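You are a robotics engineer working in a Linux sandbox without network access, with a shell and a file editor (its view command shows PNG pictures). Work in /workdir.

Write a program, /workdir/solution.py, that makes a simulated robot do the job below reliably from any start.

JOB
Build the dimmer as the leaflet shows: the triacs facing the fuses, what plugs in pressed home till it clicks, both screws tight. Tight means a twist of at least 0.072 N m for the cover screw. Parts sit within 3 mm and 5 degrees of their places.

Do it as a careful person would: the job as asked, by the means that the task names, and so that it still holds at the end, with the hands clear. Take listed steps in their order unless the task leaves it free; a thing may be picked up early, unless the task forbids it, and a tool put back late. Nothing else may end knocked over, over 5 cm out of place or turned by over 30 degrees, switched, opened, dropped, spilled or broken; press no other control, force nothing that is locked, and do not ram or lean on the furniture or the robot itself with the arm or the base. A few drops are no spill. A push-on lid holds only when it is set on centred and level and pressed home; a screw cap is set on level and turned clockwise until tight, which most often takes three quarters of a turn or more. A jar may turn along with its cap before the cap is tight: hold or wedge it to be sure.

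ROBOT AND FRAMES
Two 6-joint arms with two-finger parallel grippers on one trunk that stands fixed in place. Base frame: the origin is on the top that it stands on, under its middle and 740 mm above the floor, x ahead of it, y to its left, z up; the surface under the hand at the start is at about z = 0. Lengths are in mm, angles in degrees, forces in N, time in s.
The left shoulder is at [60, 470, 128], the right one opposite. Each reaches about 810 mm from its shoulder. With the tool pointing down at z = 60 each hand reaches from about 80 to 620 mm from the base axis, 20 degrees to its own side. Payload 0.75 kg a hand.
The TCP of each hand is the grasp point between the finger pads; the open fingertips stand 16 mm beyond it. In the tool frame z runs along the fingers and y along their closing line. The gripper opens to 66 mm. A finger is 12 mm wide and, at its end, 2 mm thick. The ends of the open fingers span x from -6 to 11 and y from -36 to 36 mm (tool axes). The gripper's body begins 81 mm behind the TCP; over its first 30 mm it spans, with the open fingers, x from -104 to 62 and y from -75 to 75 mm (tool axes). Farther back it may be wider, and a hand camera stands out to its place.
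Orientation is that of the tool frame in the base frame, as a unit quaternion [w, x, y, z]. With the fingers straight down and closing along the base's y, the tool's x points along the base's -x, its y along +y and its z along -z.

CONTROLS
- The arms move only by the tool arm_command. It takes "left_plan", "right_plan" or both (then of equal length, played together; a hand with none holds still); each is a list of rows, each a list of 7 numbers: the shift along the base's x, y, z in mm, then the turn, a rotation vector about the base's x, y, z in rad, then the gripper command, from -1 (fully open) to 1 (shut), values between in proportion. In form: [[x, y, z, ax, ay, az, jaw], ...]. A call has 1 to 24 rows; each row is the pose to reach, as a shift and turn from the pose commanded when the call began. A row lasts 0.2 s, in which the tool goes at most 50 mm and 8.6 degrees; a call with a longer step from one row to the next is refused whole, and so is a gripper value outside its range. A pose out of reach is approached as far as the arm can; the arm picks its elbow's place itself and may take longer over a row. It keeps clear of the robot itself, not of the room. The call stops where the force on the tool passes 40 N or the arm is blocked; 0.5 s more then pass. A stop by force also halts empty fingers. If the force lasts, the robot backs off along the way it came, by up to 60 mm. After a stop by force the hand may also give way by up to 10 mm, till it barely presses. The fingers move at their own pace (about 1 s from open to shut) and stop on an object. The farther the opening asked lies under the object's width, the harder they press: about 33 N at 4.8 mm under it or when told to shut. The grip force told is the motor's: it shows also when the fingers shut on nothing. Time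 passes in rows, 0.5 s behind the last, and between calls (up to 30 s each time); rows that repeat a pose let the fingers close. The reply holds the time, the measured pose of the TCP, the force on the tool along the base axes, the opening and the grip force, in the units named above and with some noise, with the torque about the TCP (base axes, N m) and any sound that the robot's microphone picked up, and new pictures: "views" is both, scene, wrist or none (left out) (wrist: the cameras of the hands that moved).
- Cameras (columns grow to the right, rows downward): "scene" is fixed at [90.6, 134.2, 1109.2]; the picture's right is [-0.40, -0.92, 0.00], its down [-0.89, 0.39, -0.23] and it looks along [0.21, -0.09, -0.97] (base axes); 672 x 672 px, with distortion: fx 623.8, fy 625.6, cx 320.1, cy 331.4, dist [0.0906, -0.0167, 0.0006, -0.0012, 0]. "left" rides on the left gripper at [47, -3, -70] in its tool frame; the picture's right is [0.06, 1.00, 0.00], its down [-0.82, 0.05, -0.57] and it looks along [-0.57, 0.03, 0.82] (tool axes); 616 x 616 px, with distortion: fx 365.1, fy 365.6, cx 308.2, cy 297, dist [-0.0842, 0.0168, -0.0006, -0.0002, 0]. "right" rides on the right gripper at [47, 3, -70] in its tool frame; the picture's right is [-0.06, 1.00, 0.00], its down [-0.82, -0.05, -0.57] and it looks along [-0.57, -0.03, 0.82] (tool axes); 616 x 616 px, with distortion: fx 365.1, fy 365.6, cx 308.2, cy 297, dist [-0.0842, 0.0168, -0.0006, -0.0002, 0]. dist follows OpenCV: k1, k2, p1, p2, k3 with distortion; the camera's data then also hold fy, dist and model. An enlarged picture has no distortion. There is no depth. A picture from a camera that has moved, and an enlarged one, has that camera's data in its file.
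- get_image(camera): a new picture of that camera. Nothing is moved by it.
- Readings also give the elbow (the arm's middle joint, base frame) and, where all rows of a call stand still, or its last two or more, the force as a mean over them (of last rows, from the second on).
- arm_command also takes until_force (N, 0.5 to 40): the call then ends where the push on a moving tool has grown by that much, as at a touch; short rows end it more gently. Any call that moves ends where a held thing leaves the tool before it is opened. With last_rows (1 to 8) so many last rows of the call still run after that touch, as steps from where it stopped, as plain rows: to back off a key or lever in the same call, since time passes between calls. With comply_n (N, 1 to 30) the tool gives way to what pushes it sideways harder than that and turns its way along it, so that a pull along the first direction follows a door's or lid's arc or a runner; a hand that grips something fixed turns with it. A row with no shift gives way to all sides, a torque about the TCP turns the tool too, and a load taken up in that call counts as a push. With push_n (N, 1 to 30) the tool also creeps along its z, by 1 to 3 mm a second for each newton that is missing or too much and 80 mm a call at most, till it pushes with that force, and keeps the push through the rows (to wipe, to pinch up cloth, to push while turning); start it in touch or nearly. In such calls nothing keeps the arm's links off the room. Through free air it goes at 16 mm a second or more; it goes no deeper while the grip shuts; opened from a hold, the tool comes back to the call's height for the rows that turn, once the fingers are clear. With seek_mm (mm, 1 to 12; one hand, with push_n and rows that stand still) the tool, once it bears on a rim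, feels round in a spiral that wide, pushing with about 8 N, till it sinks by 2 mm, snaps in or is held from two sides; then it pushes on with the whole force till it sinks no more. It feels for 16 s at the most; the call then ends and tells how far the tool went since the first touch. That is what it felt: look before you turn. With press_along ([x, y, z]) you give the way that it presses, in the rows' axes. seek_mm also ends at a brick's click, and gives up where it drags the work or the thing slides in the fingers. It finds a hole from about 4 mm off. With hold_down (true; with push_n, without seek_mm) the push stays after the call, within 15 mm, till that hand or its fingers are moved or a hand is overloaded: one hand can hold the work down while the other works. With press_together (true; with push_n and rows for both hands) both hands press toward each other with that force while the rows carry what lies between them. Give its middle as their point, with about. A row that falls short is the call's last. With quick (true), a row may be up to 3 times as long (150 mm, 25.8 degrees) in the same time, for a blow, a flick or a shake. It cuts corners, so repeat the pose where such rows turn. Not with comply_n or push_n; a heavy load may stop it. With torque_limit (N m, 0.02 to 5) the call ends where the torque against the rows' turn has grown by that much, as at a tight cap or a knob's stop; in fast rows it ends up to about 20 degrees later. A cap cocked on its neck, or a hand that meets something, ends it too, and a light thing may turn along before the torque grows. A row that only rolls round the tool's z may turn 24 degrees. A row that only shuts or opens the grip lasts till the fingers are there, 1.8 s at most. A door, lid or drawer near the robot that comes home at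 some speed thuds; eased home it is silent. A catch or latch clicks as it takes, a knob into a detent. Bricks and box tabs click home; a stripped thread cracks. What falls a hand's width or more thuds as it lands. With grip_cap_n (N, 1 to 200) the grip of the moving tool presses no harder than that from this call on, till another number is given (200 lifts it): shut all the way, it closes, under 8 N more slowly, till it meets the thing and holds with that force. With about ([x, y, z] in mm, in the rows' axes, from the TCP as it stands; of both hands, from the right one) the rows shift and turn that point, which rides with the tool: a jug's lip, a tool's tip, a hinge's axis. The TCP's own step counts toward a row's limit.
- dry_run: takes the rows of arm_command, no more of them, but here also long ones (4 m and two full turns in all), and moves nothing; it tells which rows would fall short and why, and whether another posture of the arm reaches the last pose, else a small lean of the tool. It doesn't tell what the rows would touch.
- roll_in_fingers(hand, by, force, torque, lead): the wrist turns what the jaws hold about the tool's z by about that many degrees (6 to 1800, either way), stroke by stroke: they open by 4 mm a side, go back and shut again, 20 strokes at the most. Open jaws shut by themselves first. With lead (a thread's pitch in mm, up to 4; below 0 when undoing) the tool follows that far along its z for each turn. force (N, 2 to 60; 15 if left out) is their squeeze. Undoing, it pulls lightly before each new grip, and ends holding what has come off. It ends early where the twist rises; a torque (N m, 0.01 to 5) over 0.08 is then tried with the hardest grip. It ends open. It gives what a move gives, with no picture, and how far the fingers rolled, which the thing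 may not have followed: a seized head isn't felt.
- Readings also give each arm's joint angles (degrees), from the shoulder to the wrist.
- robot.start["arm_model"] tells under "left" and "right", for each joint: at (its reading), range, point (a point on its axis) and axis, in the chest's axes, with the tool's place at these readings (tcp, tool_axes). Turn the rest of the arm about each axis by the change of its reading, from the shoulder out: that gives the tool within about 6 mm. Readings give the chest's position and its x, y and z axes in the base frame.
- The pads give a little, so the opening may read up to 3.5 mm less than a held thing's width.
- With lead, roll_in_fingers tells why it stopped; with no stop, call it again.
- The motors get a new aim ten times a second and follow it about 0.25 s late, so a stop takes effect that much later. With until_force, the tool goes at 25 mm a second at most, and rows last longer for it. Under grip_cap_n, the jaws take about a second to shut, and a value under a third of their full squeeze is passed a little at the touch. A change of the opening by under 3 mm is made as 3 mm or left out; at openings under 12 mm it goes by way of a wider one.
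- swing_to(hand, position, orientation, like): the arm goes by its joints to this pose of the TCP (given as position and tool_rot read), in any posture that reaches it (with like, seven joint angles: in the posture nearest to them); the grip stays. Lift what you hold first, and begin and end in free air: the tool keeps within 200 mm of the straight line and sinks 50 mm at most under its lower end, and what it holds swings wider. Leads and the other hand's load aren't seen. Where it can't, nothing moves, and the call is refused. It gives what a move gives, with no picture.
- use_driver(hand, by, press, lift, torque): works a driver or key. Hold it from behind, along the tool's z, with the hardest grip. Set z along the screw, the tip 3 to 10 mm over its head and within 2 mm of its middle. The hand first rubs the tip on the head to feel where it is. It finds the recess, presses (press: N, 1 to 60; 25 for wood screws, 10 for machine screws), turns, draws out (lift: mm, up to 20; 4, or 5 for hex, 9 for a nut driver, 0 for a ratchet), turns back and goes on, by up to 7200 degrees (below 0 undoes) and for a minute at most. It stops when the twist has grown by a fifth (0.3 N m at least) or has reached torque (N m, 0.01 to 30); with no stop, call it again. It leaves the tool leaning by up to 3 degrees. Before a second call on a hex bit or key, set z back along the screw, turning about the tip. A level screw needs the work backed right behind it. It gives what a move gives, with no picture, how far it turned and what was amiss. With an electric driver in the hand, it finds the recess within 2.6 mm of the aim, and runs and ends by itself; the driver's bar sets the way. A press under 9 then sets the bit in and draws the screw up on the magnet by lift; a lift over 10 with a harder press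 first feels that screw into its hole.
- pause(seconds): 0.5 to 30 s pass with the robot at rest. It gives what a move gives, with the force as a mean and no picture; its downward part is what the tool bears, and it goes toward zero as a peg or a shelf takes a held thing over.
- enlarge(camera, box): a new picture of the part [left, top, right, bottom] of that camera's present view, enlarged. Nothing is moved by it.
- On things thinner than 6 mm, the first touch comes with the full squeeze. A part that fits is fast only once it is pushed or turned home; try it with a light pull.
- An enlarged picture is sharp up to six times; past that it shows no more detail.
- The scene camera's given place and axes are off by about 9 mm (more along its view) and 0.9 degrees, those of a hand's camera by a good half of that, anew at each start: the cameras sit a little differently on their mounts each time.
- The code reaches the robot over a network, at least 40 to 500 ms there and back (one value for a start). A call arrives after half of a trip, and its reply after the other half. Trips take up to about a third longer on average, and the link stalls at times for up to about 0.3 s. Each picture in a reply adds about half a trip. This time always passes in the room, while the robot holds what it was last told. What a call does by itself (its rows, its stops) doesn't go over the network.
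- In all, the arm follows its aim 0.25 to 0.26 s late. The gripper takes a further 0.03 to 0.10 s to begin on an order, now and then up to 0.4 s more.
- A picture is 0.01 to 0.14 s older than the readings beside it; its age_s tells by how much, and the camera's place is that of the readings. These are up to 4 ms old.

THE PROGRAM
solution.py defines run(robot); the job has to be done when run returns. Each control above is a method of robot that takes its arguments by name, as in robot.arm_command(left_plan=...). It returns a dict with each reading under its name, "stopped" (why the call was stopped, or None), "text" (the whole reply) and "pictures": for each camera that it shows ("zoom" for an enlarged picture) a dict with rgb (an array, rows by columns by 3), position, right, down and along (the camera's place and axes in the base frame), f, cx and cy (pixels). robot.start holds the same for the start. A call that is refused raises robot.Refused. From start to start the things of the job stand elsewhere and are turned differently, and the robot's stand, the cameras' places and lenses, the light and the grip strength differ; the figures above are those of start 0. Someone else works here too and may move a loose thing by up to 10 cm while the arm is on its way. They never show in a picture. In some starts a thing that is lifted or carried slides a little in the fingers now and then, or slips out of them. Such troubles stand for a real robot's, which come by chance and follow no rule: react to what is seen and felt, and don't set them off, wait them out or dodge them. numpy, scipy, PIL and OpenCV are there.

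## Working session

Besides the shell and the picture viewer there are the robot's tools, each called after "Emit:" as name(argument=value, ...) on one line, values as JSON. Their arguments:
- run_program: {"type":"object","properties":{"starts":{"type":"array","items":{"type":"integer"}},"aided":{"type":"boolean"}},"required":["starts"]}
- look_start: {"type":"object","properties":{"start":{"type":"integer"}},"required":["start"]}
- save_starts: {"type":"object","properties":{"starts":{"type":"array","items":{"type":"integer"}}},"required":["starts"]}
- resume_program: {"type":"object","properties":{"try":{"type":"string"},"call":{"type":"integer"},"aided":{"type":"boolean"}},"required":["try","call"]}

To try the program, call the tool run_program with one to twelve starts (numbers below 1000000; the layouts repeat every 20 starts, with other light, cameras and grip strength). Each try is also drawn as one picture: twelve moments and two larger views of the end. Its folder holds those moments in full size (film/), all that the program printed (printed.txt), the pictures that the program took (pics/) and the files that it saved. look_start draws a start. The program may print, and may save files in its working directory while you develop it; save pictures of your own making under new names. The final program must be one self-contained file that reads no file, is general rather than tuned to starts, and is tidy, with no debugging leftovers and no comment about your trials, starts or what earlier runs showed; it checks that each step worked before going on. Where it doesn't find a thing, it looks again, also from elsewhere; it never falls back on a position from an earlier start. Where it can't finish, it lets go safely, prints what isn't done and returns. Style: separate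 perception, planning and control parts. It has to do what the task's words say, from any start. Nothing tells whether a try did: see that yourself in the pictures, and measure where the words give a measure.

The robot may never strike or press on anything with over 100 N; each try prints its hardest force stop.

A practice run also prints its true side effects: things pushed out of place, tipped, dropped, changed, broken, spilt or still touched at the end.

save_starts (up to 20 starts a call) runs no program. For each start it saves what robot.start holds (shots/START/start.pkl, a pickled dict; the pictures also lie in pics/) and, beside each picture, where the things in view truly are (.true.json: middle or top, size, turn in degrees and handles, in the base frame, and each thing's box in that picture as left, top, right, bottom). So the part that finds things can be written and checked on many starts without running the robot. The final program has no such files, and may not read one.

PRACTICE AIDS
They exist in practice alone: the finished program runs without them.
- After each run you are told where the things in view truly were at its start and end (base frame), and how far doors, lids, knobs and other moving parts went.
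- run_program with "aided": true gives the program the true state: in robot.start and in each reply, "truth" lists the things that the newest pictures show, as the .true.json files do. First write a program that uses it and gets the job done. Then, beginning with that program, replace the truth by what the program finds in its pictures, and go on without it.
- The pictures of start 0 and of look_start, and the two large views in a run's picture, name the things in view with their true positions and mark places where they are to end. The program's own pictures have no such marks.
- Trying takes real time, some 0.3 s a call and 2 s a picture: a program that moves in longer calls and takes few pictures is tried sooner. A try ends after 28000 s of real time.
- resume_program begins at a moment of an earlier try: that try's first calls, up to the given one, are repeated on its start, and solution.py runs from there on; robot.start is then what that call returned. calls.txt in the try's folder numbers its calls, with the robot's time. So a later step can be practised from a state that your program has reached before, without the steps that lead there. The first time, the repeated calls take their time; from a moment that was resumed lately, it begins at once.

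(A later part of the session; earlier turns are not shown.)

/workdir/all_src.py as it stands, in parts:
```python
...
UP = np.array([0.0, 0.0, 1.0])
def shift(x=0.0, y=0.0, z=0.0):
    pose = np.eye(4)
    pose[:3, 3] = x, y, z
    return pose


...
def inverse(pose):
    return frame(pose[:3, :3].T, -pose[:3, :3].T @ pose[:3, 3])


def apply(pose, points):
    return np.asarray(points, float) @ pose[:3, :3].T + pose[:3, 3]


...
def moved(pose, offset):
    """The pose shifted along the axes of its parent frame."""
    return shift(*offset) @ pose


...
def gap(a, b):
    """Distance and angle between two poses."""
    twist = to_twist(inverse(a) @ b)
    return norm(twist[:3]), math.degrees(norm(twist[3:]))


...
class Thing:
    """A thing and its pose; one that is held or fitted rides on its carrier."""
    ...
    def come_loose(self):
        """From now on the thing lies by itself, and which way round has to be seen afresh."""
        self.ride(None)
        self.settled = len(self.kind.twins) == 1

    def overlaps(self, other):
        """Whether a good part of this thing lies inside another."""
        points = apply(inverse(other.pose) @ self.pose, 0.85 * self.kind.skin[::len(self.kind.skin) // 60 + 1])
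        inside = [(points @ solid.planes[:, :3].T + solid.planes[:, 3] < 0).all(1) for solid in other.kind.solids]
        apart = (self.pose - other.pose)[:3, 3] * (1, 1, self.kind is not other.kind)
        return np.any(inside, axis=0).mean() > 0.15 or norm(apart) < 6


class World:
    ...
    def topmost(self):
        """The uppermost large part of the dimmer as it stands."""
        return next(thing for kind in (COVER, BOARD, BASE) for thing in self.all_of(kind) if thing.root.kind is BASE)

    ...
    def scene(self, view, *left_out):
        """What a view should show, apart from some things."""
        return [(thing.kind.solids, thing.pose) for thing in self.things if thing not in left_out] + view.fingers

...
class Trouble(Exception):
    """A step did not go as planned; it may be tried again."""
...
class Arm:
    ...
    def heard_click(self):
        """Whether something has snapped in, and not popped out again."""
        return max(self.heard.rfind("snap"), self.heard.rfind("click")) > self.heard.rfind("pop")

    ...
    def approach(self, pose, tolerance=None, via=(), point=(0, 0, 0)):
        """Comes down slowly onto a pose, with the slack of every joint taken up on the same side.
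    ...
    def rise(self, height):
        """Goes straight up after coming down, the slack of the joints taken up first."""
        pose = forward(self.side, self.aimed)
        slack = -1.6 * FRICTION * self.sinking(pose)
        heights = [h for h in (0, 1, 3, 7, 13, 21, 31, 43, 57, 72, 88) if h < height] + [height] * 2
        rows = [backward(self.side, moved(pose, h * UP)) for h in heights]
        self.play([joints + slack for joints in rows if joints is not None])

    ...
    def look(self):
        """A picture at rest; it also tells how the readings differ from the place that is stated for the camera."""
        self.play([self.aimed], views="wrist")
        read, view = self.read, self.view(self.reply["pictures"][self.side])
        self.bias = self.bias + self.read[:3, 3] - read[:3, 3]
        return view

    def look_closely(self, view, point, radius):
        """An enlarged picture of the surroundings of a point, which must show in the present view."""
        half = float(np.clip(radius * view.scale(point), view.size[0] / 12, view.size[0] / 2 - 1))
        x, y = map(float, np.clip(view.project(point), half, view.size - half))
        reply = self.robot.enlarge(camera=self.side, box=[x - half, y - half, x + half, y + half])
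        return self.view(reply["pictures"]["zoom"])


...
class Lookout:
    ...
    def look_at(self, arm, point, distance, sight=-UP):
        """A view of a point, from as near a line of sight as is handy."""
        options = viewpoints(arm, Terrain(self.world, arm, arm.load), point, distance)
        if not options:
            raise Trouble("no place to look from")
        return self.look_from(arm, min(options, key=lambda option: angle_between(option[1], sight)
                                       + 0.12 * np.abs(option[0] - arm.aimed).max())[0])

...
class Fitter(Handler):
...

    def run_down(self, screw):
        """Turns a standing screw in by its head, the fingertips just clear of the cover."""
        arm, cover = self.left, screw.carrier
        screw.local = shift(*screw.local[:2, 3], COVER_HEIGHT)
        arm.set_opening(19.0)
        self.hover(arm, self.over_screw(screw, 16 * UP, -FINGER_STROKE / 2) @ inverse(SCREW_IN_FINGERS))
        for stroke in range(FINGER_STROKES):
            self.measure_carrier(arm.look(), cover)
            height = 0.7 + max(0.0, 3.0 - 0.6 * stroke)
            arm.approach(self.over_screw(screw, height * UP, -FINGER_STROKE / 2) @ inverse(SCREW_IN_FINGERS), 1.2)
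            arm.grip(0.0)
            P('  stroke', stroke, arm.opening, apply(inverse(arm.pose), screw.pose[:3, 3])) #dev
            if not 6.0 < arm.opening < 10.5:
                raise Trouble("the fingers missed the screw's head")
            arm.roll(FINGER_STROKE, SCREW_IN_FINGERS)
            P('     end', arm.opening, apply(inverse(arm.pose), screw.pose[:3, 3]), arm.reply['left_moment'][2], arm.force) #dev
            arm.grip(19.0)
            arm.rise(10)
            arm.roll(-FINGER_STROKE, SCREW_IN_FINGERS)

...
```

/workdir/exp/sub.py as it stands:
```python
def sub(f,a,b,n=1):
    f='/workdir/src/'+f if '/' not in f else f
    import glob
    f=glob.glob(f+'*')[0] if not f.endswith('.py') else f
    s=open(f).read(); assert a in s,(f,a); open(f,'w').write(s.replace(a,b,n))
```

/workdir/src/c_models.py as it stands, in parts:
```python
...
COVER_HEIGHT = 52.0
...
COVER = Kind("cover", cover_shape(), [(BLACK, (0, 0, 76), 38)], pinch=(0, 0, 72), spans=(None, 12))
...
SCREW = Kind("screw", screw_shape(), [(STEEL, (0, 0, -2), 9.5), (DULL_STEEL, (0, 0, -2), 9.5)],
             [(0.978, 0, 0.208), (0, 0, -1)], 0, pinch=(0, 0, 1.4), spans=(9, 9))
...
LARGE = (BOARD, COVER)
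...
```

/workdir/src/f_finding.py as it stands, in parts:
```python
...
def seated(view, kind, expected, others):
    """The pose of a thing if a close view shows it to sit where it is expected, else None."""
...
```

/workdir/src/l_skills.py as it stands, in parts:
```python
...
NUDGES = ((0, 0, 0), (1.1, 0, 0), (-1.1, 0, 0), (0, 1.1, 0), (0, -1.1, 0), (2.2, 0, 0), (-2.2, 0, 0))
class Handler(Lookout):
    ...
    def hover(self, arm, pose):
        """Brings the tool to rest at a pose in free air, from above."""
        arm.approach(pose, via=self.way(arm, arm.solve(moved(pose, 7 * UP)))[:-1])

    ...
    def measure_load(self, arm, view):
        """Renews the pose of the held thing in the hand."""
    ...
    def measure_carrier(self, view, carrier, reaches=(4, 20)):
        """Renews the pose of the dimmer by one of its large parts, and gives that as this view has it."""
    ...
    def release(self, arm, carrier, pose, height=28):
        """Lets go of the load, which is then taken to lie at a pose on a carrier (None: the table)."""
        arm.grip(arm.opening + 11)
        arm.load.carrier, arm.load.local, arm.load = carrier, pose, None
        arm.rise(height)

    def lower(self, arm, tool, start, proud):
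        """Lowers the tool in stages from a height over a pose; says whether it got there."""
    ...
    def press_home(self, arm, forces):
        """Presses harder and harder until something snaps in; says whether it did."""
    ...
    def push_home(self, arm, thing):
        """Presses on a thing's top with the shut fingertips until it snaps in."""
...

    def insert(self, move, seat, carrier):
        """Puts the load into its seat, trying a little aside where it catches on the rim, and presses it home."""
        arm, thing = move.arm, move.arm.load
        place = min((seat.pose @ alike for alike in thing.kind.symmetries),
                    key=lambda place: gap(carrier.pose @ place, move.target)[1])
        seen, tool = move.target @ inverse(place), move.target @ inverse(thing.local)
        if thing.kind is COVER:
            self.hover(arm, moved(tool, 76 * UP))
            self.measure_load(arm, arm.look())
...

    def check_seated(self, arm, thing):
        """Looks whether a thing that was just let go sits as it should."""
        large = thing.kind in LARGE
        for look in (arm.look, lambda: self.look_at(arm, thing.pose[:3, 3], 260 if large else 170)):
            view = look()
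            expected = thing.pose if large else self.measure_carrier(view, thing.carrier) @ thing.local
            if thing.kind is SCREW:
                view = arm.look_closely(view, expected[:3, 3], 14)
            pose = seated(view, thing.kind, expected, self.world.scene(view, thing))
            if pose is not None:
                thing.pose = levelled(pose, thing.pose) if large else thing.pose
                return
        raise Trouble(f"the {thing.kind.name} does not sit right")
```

```bash
cd /workdir; cat > /tmp/e.py <<'E'
from sub import sub
s=open('/workdir/src/l_skills.py').read()
a=s.index('    def insert(self'); b=s.index('    def check_seated')
s=s[:a]+'''    def work_in(self, arm, seat, carrier, seen, place):
        """Lowers the load into its seat and presses on it, trying a little aside where it catches on the rim."""
        thing = arm.load
        for nudge in NUDGES:
            view = arm.look()
            self.measure_load(arm, view)
            if thing.kind not in LARGE:
                seen = self.measure_carrier(view, carrier)
            tool = seen @ moved(place, nudge) @ inverse(thing.local)
            arm.approach(moved(tool, (seat.entry + 2.5) * UP), 0.65)
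            if thing.kind is not SCREW or self.lower(arm, moved(tool, (seat.entry - 2.2) * UP), 0, 0.6):
                self.lower(arm, tool, seat.entry, seat.proud)
                guided = arm.pose[2, 3] - tool[2, 3] < seat.entry - 0.6
                if self.press_home(arm, seat.forces if guided else ()) or arm.pose[2, 3] - tool[2, 3] < seat.proud:
                    return
            arm.rise(max(tool[2, 3] + seat.entry + 8 - arm.pose[2, 3], 8))
        raise Trouble(f"the {thing.kind.name} does not go in")

    def insert(self, move, seat, carrier):
        """Brings the load into its seat, lets go of it there and makes sure that it is home."""
        arm, thing = move.arm, move.arm.load
        place = min((seat.pose @ alike for alike in thing.kind.symmetries),
                    key=lambda place: gap(carrier.pose @ place, move.target)[1])
        tool = move.target @ inverse(thing.local)
        if thing.kind is COVER:
            self.hover(arm, moved(tool, 76 * UP))
            self.measure_load(arm, arm.look())
            tool = move.target @ inverse(thing.local)
            arm.approach(moved(tool, 72 * UP), 1.5)
            if not self.lower(arm, moved(tool, (seat.entry + 7) * UP), 40, 3):
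                raise Trouble("the cover is caught on something")
        else:
            self.hover(arm, moved(tool, (seat.entry + 8) * UP))
        arm.heard = ""
        try:
            self.work_in(arm, seat, carrier, move.target @ inverse(place), place)
        except Trouble:
            if not (seat.clicks and arm.heard_click()):
                raise
        self.release(arm, carrier, place)
        try:
            if not seat.clicks:
                self.check_seated(arm, thing)
            elif not arm.heard_click():
                self.push_home(arm, thing)
        except Trouble:
            thing.come_loose()
            raise

'''+s[b:]
open('/workdir/src/l_skills.py','w').write(s)
sub('m_','''    def run_down(self, screw):
        """Turns a standing screw in by its head, the fingertips just clear of the cover."""
        arm, cover = self.left, screw.carrier
        screw.local = shift(*screw.local[:2, 3], COVER_HEIGHT)
''','''    def see_screw(self, seat):
        """Looks whether a screw is in its hole, and brings the world into line; gives how far it stands proud, or None."""
        arm, cover = self.left, self.world.topmost()
        screw = seat.thing or Thing(SCREW, seat.pose)
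        screw.carrier, screw.local = cover, seat.pose
        others = [thing for thing in self.world.things if thing.kind is not SCREW or not thing.overlaps(screw)]
        self.world.things, seat.thing = others, None
        for distance in (140, 175):
            view = self.look_at(arm, screw.pose[:3, 3], distance)
            seen = self.measure_carrier(view, cover)
            view = arm.look_closely(view, apply(seen, seat.pose[:3, 3]), 14)
            pose = seated(view, SCREW, moved(seen @ seat.pose, -2.4 * UP), self.world.scene(view), 2.4)
            if pose is not None:
                self.world.things, seat.thing = [*others, screw], screw
                return apply(inverse(seen), pose[:3, 3])[2] - COVER_HEIGHT
        return None

    def run_down(self, screw, proud):
        """Turns a screw in by its head, the fingertips just clear of the cover."""
        arm, cover = self.left, screw.carrier
''')
E
./py /tmp/e.py; sed -n 1,94p src/f_finding.py; sed -n 200,290p src/f_finding.py
```

```text
# ======================================================================================
# Perception, part 2: finding things on the table
# ======================================================================================

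WORK_AREA = np.array([[-20.0, -380.0], [660.0, 640.0]])


def balanced(view):
    """The view with its colour cast and uneven light taken out, judged by the table top."""
    shrink = min(1.0, 0.25 / view.scale(view.on_level(view.size / 2, 0.0)[0]))
    tones = tone(cv2.resize(view.rgb, None, fx=shrink, fy=shrink, interpolation=cv2.INTER_AREA))
    light, hue = tones.mean(2), np.dstack([tones @ WARMTH, tones @ (-0.5, 1.0, -0.5)])
    plausible = (light > 4.1) & (np.abs(hue - (-0.22, 0.02)) < (0.2, 0.07)).all(2)
    if plausible.mean() < 0.03:
        return view
    edges = [np.arange(-0.45, 0.0, 0.01), np.arange(-0.06, 0.1, 0.01)]
    votes = cv2.GaussianBlur(np.histogram2d(*hue[plausible].T, edges)[0], (0, 0), 2.0)
    usual = np.array([edge[k] for edge, k in zip(edges, np.unravel_index(votes.argmax(), votes.shape))])
    expected, table = usual, np.median(tones[plausible], axis=0)
    for _ in range(4):
        bare = (plausible & (np.abs(hue - expected) < (0.05, 0.03)).all(2) & (light > table.mean(-1) - 0.25))
        weight = cv2.GaussianBlur(bare.astype(np.float32), (0, 0), 12)[..., None] + 1e-3
        table = (cv2.GaussianBlur(tones * bare[..., None], (0, 0), 12) + 1e-3 * table) / weight
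        expected = np.dstack([table @ WARMTH, table @ (-0.5, 1.0, -0.5)])
    gain = cv2.resize(np.float32(TABLE / (np.exp(table) - 18.0)), view.size)
    return view.remade(cv2.multiply(view.rgb, gain, dtype=cv2.CV_8U), view.focal, view.centre)


def mismatch(rgb, colour, dimmest=0.45, brightest=1.35):
    """How unlike a colour the pixels are, allowing for light and shade."""
    colour, ones = np.asarray(colour, np.float32), np.ones(3, np.float32)
    gain = np.float32(np.clip((rgb @ ones) / (colour @ ones), dimmest, brightest))
    return np.sqrt((tone(rgb) - tone(colour * gain[..., None])) ** 2 @ ones)


def shows(rgb, colour, shiny=False):
    """Which pixels of a balanced picture show this colour rather than the table."""
    dark = np.sum(colour, axis=-1) < 110
    vivid = np.minimum(np.ptp(tone(colour), axis=-1) / 0.8, 1.0)
    dimmest = np.where(dark, 0.0, np.where(shiny, 0.25, 0.5 - 0.15 * vivid))
    unlike = np.minimum(*(mismatch(rgb, np.add(colour, glare * vivid[..., None] ** 2), dimmest, np.where(dark | shiny, 2.0, 1.5))
                          for glare in (0, 18)))
    return unlike < np.minimum(0.17 + 0.13 * vivid, mismatch(rgb, TABLE, 0.35) + 0.1 * dark)


def coverage(view, kind, pose, others):
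    """How well a thing's colours fill its outline at a pose, with bare table around it (0 to 1)."""
    pixels = view.project(apply(pose, kind.corners))
    low, high = pixels.min(0), pixels.max(0)
    rim = min(norm(high - low) / 7, 8 * view.scale(pose[:3, 3]))
    grid = np.stack(np.meshgrid(*np.linspace(low - rim, high + rim, 36).T), -1)
    rays = view.rays(grid)
    _, colour, shiny, owner = cast(view.pose[:3, 3], rays, [(kind.solids, pose), *others])
    seen, framed = sample(view.rgb, grid).reshape(-1, 3), view.contains(grid).ravel()
    own, bare = (owner == 0) & framed, (owner < 0) & framed
    spilt = (mismatch(seen[bare], TABLE, 0.3) > 0.13).sum()
    filled = shows(seen[own], colour[own], shiny[own])
    if kind is SCREW:
        _, behind, _, ground = cast(view.pose[:3, 3], rays[own], others)
        filled &= (ground < 0) | (mismatch(seen[own], behind, 0.65, np.where(behind.sum(1) < 110, 1.7, 1.35)) > 0.13)
    return filled.sum() / max(own.sum() + 0.6 * spilt, 120)


def exposure(view, kind, pose, others):
    """The share of a thing that is within the picture and not hidden."""
    eye, points = view.pose[:3, 3], apply(pose, kind.skin[::len(kind.skin) // 40 + 1])
    framed = view.contains(view.project(points), 3) & (apply(inverse(view.pose), points)[:, 2] > 0)
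    if not framed.any():
        return 0.0
    distance = np.linalg.norm(points[framed] - eye, axis=1)
    return (cast(eye, (points[framed] - eye) / distance[:, None], others)[0] > distance - 3).sum() / len(points)


def colour_spots(view, colour, breadth):
    """Rays to the middles of the patches of a colour that have about a breadth, and how well each matches it."""
    small = view.around(view.on_level(view.size / 2, 0.0)[0], 1e4, 24.0 / breadth)
    mask = np.uint8(shows(small.rgb, colour, colour == STEEL))
    if colour == GREY:
        mask[mismatch(small.rgb, GREY, 0.7) > mismatch(small.rgb, BEIGE, 0.3)] = 0
    for shape, pose in view.fingers:
        for solid in shape:
            cv2.fillConvexPoly(mask, cv2.convexHull(np.int32(small.project(apply(pose, solid.points)))), 0)
    mask = cv2.morphologyEx(mask, cv2.MORPH_OPEN, np.ones((3, 3), np.uint8))
    mask = cv2.morphologyEx(mask, cv2.MORPH_CLOSE, cv2.getStructuringElement(cv2.MORPH_ELLIPSE, (9, 9)))
    _, _, stats, middles = cv2.connectedComponentsWithStats(mask)
    scales = np.array([small.scale(point) for point in small.on_level(middles, 0.0)])
    match = 1 - np.abs(np.log2(np.sqrt(stats[:, cv2.CC_STAT_AREA]) / (scales * breadth)))
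    match[0] = 0.0
    return small.rays(middles)[match > 0], match[match > 0]


RESTING = spread((6, 6, 0.1), (0.15, 0.15, 10))




def creases(view, kind, pose, others):
    """The length (mm) of the edges within a thing's outline that a close view shows, less that of those it lacks."""
    scale = view.scale(pose[:3, 3])
    outline = Outline(view, kind.solids, pose, others, 0.4 * scale, 4000, 0.0)
    if not len(outline.points):
        return 0.0
    pixels, normals = outline.seen(view, pose)
    beside = view.rays([pixels - 0.5 * scale * normals, pixels + 0.5 * scale * normals])
    inner = (cast(view.pose[:3, 3], beside, [(kind.solids, pose), *others])[3].reshape(2, -1) == 0).all(0)
    profiles = sample(view.tones(0.7), pixels + np.linspace(-0.7, 0.7, 15)[:, None, None] * scale * normals)
    total = 0.0
    for edge in np.unique(outline.edges[inner]):
        along = inner & (outline.edges == edge)
        if along.sum() > 7:
            steps = np.linalg.norm(np.median(profiles[3:, along] - profiles[:-3, along], axis=1), axis=1)
            strength = steps[1:-1][(steps[1:-1] >= steps[:-2]) & (steps[1:-1] >= steps[2:])].max(initial=0.0)
            total += 0.4 * along.sum() * np.clip(strength / 0.035 - 1.0, -1.0, 1.0)
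    return total


def patchiness(view, kind, pose, others):
    """The area (mm2) of a close view that is unlike the rest of what should have the same colour."""
    grid = np.stack(np.meshgrid(*(np.arange(0, size, 2.0) for size in view.size)), -1)
    tones = sample(view.tones(0.7), grid).reshape(-1, 3)
    colours = cast(view.pose[:3, 3], view.rays(grid), [(kind.solids, pose), *others])[1]
    groups = np.unique(colours.round(), axis=0, return_inverse=True)[1].ravel()
    usual = np.array([np.median(tones[groups == group], axis=0) for group in range(groups.max() + 1)])
    return np.minimum(((tones - usual[groups]) ** 2).sum(1), 1.0).sum() * (2 / view.scale(pose[:3, 3])) ** 2


def rate_twins(view, kind, pose, others):
    """Measures a resting thing in a close view as each of its look-alike poses; gives their scores and poses."""
    view = view.around(pose[:3, 3], kind.radius + 3, 9.0)
    fits = [fit_edges(view, kind.solids, pose @ twin, spread((3, 3, 2), (0.5, 0.5, 5)), others, 9.0) for twin in kind.twins]
    return np.array([creases(view, kind, fit.pose, others) - patchiness(view, kind, fit.pose, others) for fit in fits]), fits


def strange_spots(view, others, colour, height, breadth):
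    """Where a colour shows that the known things don't account for: clearness, point, and the level under it."""
    eye, (rays, clearness) = view.pose[:3, 3], colour_spots(view, colour, breadth)
    depth, behind, shiny, owner = cast(eye, rays, others)
    strange = ~((owner >= 0) & (shows(behind, colour) | shiny)) & (rays[:, 2] < -0.5)
    flats = {index: other for index, other in enumerate(others) if any(other[0] is kind.solids for kind in FLAT)}
    for ray, distance, clear, index in zip(rays[strange], depth[strange], clearness[strange], owner[strange]):
        ground = max(eye[2] + distance * ray[2], 0.0)
        for level in () if ground > 70 else (0.0, ground) if index in flats else (0.0,):
            spot = eye + ray * (level + height - eye[2]) / ray[2]
            buried = level == 0 and cast(spot + 200 * UP, -UP[None], flats.values())[3][0] >= 0
            if (not buried and ((spot[:2] > WORK_AREA[0]) & (spot[:2] < WORK_AREA[1])).all()
                    and all(norm(spot[:2] - middle) > radius for middle, radius in FEET)):
                yield clear * -ray[2], spot, level


def suspects(sights, colour, height, breadth):
    """Spots at which several views agree on a strange colour, the clearest first, each with its best view.

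    Each sight is a balanced view with the things known to be in it.
    """
    spots = [(*spot, sight) for sight in sights for spot in strange_spots(*sight, colour, height, breadth)]
    groups = []
    for clear, spot, level, sight in sorted(spots, key=lambda entry: -entry[0]):
        near = [group for group in groups if norm(group[1] - spot) < 0.4 * breadth + 2 and abs(group[2] - level) < 2]
        if near:
            near[0][0].setdefault(id(sight), clear)
        else:
            groups.append(({id(sight): clear}, spot, level, sight))
    return [group[1:] for group in sorted(groups, key=lambda group: -sum(sorted(group[0].values())[-3:]))]


def evidence(sights, kind, pose):
    """How well the views that should show a thing at a pose do show it (0 to 1)."""
    scores, weights = [], []
    for view, others in sights:
        share = exposure(view, kind, pose, others)
        if share > 0.3:
            scores.append(coverage(view, kind, pose, others))
            weights.append(share ** 2 * view.scale(pose[:3, 3]))
    return np.dot(scores, weights) / (sum(weights) + 0.05)


def detect(sights, kind, usual=True):
    """Scores and poses of what may be further things of a kind, the likeliest spots first."""
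    count = 1 if usual else None
    for colour, key_point, breadth in kind.keys[:count]:
        for spot, level, (view, others) in suspects(sights, colour, apply(kind.rests[0], key_point)[2], breadth)[:10]:
            score, pose = max((recognise(view, kind, moved(rest, level * UP), key_point, spot, others)
                               for rest in kind.rests[:count]), key=lambda pair: pair[0])
            if score > 0.2:
                yield (score + 2 * evidence(sights, kind, pose)) / 3, pose
```

```bash
cd /workdir && wc -l src/*.py && cat src/m_screws.py
```

```text
   128 src/a_geometry.py
   137 src/b_solids.py
   215 src/c_models.py
    53 src/d_kinematics.py
   224 src/e_fitting.py
   292 src/f_finding.py
    54 src/g_calibration.py
   127 src/h_world.py
   372 src/i_planning.py
   234 src/j_arm.py
   101 src/k_looking.py
   242 src/l_skills.py
   132 src/m_screws.py
   166 src/n_job.py
  2477 total

# ======================================================================================
# Control, part 4: the cover screws and the screwdriver
# ======================================================================================

FINGER_STROKES, FINGER_STROKE, DRIVER_STROKE = 8, 300.0, 200.0
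TIGHT = 0.28
TIP_UNSEEN = np.array([-1.8, 0.0, 2.5])
SCREW_IN_FINGERS = shift(3.0, 0.0, 16.0)


class Fitter(Handler):
    """Runs the screws down with the fingers, then tightens them with the screwdriver."""

    driver_home = handled = None

    def over_screw(self, screw, point, roll, lean=0.0):
        """A frame at a point on a screw's axis, its z down and rolled so far from the way the arm faces."""
        place = apply(screw.pose, point)
        return moved(posture("left", place, lean, 0, -roll), place)

    def driver_at(self, screw, point):
        """The pose of the tool that has the screwdriver's tip at a point over a screw; it leans only to reach."""
        to_tool = inverse(self.spindle(self.left))
        for lean in range(9):
            joints = backward("left", self.over_screw(screw, SCREW_TOP + 30 * UP, 0, lean) @ to_tool)
            if joints is not None and joints[2] > 34:
                return self.over_screw(screw, SCREW_TOP + point, -DRIVER_STROKE / 2, lean) @ to_tool
        raise Trouble("the screw is too far away for the screwdriver")

    def see_screw(self, seat):
        """Looks whether a screw is in its hole, and brings the world into line; gives how far it stands proud, or None."""
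        arm, cover = self.left, self.world.topmost()
        screw = seat.thing or Thing(SCREW, seat.pose)
        screw.carrier, screw.local = cover, seat.pose
        others = [thing for thing in self.world.things if thing.kind is not SCREW or not thing.overlaps(screw)]
        self.world.things, seat.thing = others, None
        for distance in (140, 175):
            view = self.look_at(arm, screw.pose[:3, 3], distance)
            seen = self.measure_carrier(view, cover)
            view = arm.look_closely(view, apply(seen, seat.pose[:3, 3]), 14)
            pose = seated(view, SCREW, moved(seen @ seat.pose, -2.4 * UP), self.world.scene(view), 2.4)
            if pose is not None:
                self.world.things, seat.thing = [*others, screw], screw
                return apply(inverse(seen), pose[:3, 3])[2] - COVER_HEIGHT
        return None

    def run_down(self, screw, proud):
        """Turns a screw in by its head, the fingertips just clear of the cover."""
        arm, cover = self.left, screw.carrier
        arm.set_opening(19.0)
        self.hover(arm, self.over_screw(screw, 16 * UP, -FINGER_STROKE / 2) @ inverse(SCREW_IN_FINGERS))
        for stroke in range(FINGER_STROKES):
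            self.measure_carrier(arm.look(), cover)
            height = 0.7 + max(0.0, 3.0 - 0.6 * stroke)
            arm.approach(self.over_screw(screw, height * UP, -FINGER_STROKE / 2) @ inverse(SCREW_IN_FINGERS), 1.2)
            arm.grip(0.0)
            P('  stroke', stroke, arm.opening, apply(inverse(arm.pose), screw.pose[:3, 3])) #dev
            if not 6.0 < arm.opening < 10.5:
                raise Trouble("the fingers missed the screw's head")
            arm.roll(FINGER_STROKE, SCREW_IN_FINGERS)
            P('     end', arm.opening, apply(inverse(arm.pose), screw.pose[:3, 3]), arm.reply['left_moment'][2], arm.force) #dev
            arm.grip(19.0)
            arm.rise(10)
            arm.roll(-FINGER_STROKE, SCREW_IN_FINGERS)

    def swivel(self, arm, end, spot):
        """Sets the screwdriver's tip on a spot and lowers the tool to a pose, so that it turns between the fingers."""
        start = moved(end, spot + UP - apply(end @ arm.load.local, DRIVER_TIP))
        self.hover(arm, moved(start, 8 * UP))
        a, b = apply(start, PINCH) - spot, apply(end, PINCH) - spot
        shares = np.r_[np.linspace(0, 0.9, 12), 0.95, 0.98, 1, 1]
        arc = [np.interp(share, (0, 1), (norm(a) - 1, norm(b))) * unit(a + (b - a) * share) - a for share in shares]
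        arm.play([arm.solve(moved(start, offset)) for offset in (4 * UP, *arc)])
        P('  swivelled', arm.pose[:3, 3] - end[:3, 3], arm.force, arm.opening) #dev

    def take_driver(self, near):
        """Picks the screwdriver up and turns it to lie along the fingers."""
        arm = self.left
        for _ in range(3):
            self.handled = driver = self.search(DRIVER, near)[0]
            if self.take(driver, Planner(self.world, (arm,), driver, True).driver_grasp(driver.pose)):
                break
        else:
            raise Trouble("the screwdriver does not lie still")
        if self.driver_home is None:
            self.driver_home = arm.taken[1]
        arm.rise(20)
        end, length = Planner(self.world, (arm,), driver).swivel()
        if end is None:
            raise Trouble("no room to turn the screwdriver")
        self.swivel(arm, end, apply(end, PINCH + length * UP))
        driver.local = shift(*PINCH + length * UP) @ rot_y(180) @ shift(*-DRIVER_TIP)
        arm.rise(30)
        self.measure_load(arm, arm.look())

    def spindle(self, arm):
        """The screwdriver's tip in the tool's frame, its z in line with the wrist: a roll about that spares the arm."""
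        tip = apply(arm.load.local, DRIVER_TIP) + TIP_UNSEEN
        if angle_between(arm.load.local[:3, 2], -UP) > 9:
            raise Trouble("the screwdriver is askew in the fingers")
        return shift(*tip) @ aligning(UP, tip + HAND_LENGTH * UP)

    def tighten(self, screw):
        """Turns a screw with the screwdriver until it holds against the turn."""
        arm = self.left
        for nudge in 2 * NUDGES[:5]:
            self.hover(arm, self.driver_at(screw, 22 * UP))
            view = arm.look()
            self.measure_load(arm, view)
            self.measure_carrier(view, screw.carrier)
            spindle, tool = self.spindle(arm), self.driver_at(screw, nudge)
            arm.approach(moved(tool, 6 * UP), 0.8, point=spindle[:3, 3])
            arm.glide(moved(tool, -13 * UP), 1.5)
            P('  driver in', spindle[:3, 3], apply(arm.pose, spindle[:3, 3]) - apply(screw.pose, SCREW_TOP), arm.force, arm.joints) #dev
            tight = arm.twist(DRIVER_STROKE, spindle, TIGHT)
            P('  twisted', tight, apply(arm.pose, spindle[:3, 3]) - apply(screw.pose, SCREW_TOP), arm.force, arm.reply['left_moment'], arm.joints) #dev
            arm.unwind(spindle)
            arm.rise(24)
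            P('  out', arm.force, arm.reply['left_moment']) #dev
            if tight:
                return
        raise Trouble("the screw does not get tight")

    def put_back(self, arm):
        """As for other things; the screwdriver goes to where it first lay, its tip touching first."""
        if arm.load.kind is not DRIVER:
            return super().put_back(arm)
        move = Planner(self.world, (arm,), arm.load, True).driver_grasp(self.driver_home)
        self.swivel(arm, moved(move.target @ inverse(move.hold), -UP), apply(move.target, DRIVER_TIP))
        return self.release(arm, None, move.target, 45)
```

```bash
cd /workdir && cat src/n_job.py
```

```text
# ======================================================================================
# The job
# ======================================================================================

TRIES = 8


class Builder(Fitter):
    """Goes through the leaflet step by step, and starts a step afresh where it goes wrong."""

    def __init__(self, robot):
        super().__init__(robot)
        self.seats = leaflet()

    def steps(self):
        """What is to be done, in order: words for it, the action and what it is done to."""
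        steps = [("find the parts", self.survey)]
        for seat in self.seats:
            steps.append((f"fit the {seat.kind.name}", self.fill, seat))
        screws = [seat for seat in self.seats if seat.kind is SCREW]
        knobs = sum(seat.kind is KNOB for seat in self.seats)
        steps[-knobs:-knobs] = [*(("run the screw down", self.screw_in, seat) for seat in screws),
                                *(("tighten the screw", self.screw_tight, seat) for seat in screws),
                                ("put the screwdriver back", self.return_driver)]
        return steps

    def survey(self):
        self.world.things = [self.find_base()]
        self.left.calibration.sightings.clear()
        self.calibrate(self.left, self.world.things[0], 7)
        self.world.take_stock(self.sweep(), unusual=False)
        if any(map(self.world.missing, STOCK)):
            self.world.take_stock(self.sweep(95))

    def last_place(self):
        return (self.handled or self.world.topmost()).pose[:3, 3]

    def engage(self, arm):
        """Clears the table for one arm; says whether that arm was ready to work."""
        self.park(arm.partner)
        if len(arm.calibration.sightings) >= 3:
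            return True
        self.calibrate(arm, (self.world.loose(BOARD) or [self.world.topmost()])[0], 6)
        return False

    def choose(self, seat, goal):
        """The thing to go into a seat and the next move for it, or else a move for the holder that it lies on."""
        if not self.world.loose(seat.kind):
            self.park(self.right)
        things = sorted(self.search(seat.kind, self.last_place()),
                        key=lambda thing: (thing is not self.handled, round(tilt(thing.kind, thing.pose, goal) / 45)))
        for bold, thing in itertools.product((False, True), things):
            planner = Planner(self.world, (self.left, self.right), thing, bold)
            if move := planner.next_move(seat, goal):
                return thing, thing, move
            for holder in () if self.dragged else self.world.all_of(HOLDER):
                if gap(thing.pose, holder.pose)[0] < 35 and (move := planner.drag(holder, seat, goal)):
                    return thing, holder, move
            if bold and (move := planner.rough_move(seat, goal)):
                return thing, thing, move
        self.handled = things[0]
        self.world.doubt(things[0])
        raise Trouble(f"there is no way to take the {seat.kind.name}")

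    def fill(self, seat):
        """Brings a thing into a seat, setting it down on the way where it has to be turned or handed on."""
        carrier = self.world.all_of(seat.carrier)[0]
        for _ in range(12):
            self.handled, thing, move = self.choose(seat, carrier.pose @ seat.pose)
            arm = move.arm
            P('MOVE', arm.side, thing.kind.name, thing.pose[:3, 3], 'cost', round(move.cost), 'lean', round(lean_of(thing.pose @ inverse(move.hold))), round(lean_of(move.target @ inverse(move.hold))), move.final or move.target[:3, 3]) #dev
            if not self.engage(arm):
                continue
            if thing.kind is HOLDER:
                self.drag(thing, self.handled, move)
                continue
            if move.final and thing.kind in LARGE:
                place = inverse(carrier.pose) @ move.target
                self.hover(arm, moved(move.target @ inverse(move.hold), 50 * UP))
                move = move._replace(target=self.measure_carrier(arm.look(), carrier) @ place)
            if self.take(thing, move):
                arm.rise(20)
                if move.final:
                    self.insert(move, seat, carrier)
                    seat.thing = thing
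                    return
                self.set_down(move)
        raise Trouble(f"the {seat.kind.name} does not get to its seat")

    def screw_in(self, seat):
        self.handled = seat.thing
        self.run_down(seat.thing)

    def screw_tight(self, seat):
        if self.left.load is None:
            self.take_driver(self.last_place())
        self.tighten(seat.thing)

    def return_driver(self):
        """Lays the screwdriver down, and sees that it lies where it did."""
        for _ in range(3):
            if self.left.load is not None:
                self.put_back(self.left)
            self.world.take_stock(self.views_of([self.driver_home[:2, 3]]))
            pose = self.search(DRIVER, self.last_place())[0].pose
            P('  driver lies', gap(pose, self.driver_home)[0], angle_between(pose[:3, 2], self.driver_home[:3, 2])) #dev
            if gap(pose, self.driver_home)[0] < 35 and angle_between(pose[:3, 2], self.driver_home[:3, 2]) < 20:
                return
            self.take_driver(self.last_place())
        raise Trouble("the screwdriver is not back in its place")

    def free(self, arm):
        """Gets a hand clear and empty."""
        if arm.load is None:
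            arm.grip(max(arm.wanted_opening, arm.opening + 8))
        if arm.pose[2, 3] < 200:
            arm.rise(35)
        if arm.load is not None and arm.opening < 1:
            P('  dropped', arm.load.kind.name) #dev
            self.world.things.remove(arm.load)
            arm.load.ride(None)
            arm.load = None
        if arm.load is not None:
            self.put_back(arm)

    def recover(self):
        """After trouble: empties the hands, then looks again at the dimmer and at where the work was."""
        self.free(self.right)
        self.free(self.left)
        self.park(self.right)
        if len(self.left.calibration.sightings) >= 3:
            dimmer = self.world.topmost()
            views = self.views_of([self.last_place()[:2], dimmer.pose[:2, 3]])
            for view in views[1:]:
                with contextlib.suppress(Trouble):
                    self.measure_carrier(view, dimmer, (8, 100))
            self.world.take_stock(views)

    def attempt(self, words, action, *arguments):
        """Does one step; says whether it got done."""
        self.world.tried.clear()
        for tries in range(TRIES):
            try:
                if tries:
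                    self.recover()
                action(*arguments)
                return True
            except Trouble as trouble:
                print(f"Could not {words} yet: {trouble}.")
                P('TROUBLE', words, trouble) #dev
        return False

    def build(self):
        steps = self.steps()
        while steps and self.attempt(*steps[0]):
            steps.pop(0)
        for arm in (self.right, self.left):
            for action in (self.free, self.let_go, self.park):
                with contextlib.suppress(Trouble):
                    action(arm)
        print("Not done: " + ", ".join(words for words, *_ in steps) + "." if steps else "The dimmer is built.")


def run(robot):
    Builder(robot).build()
```

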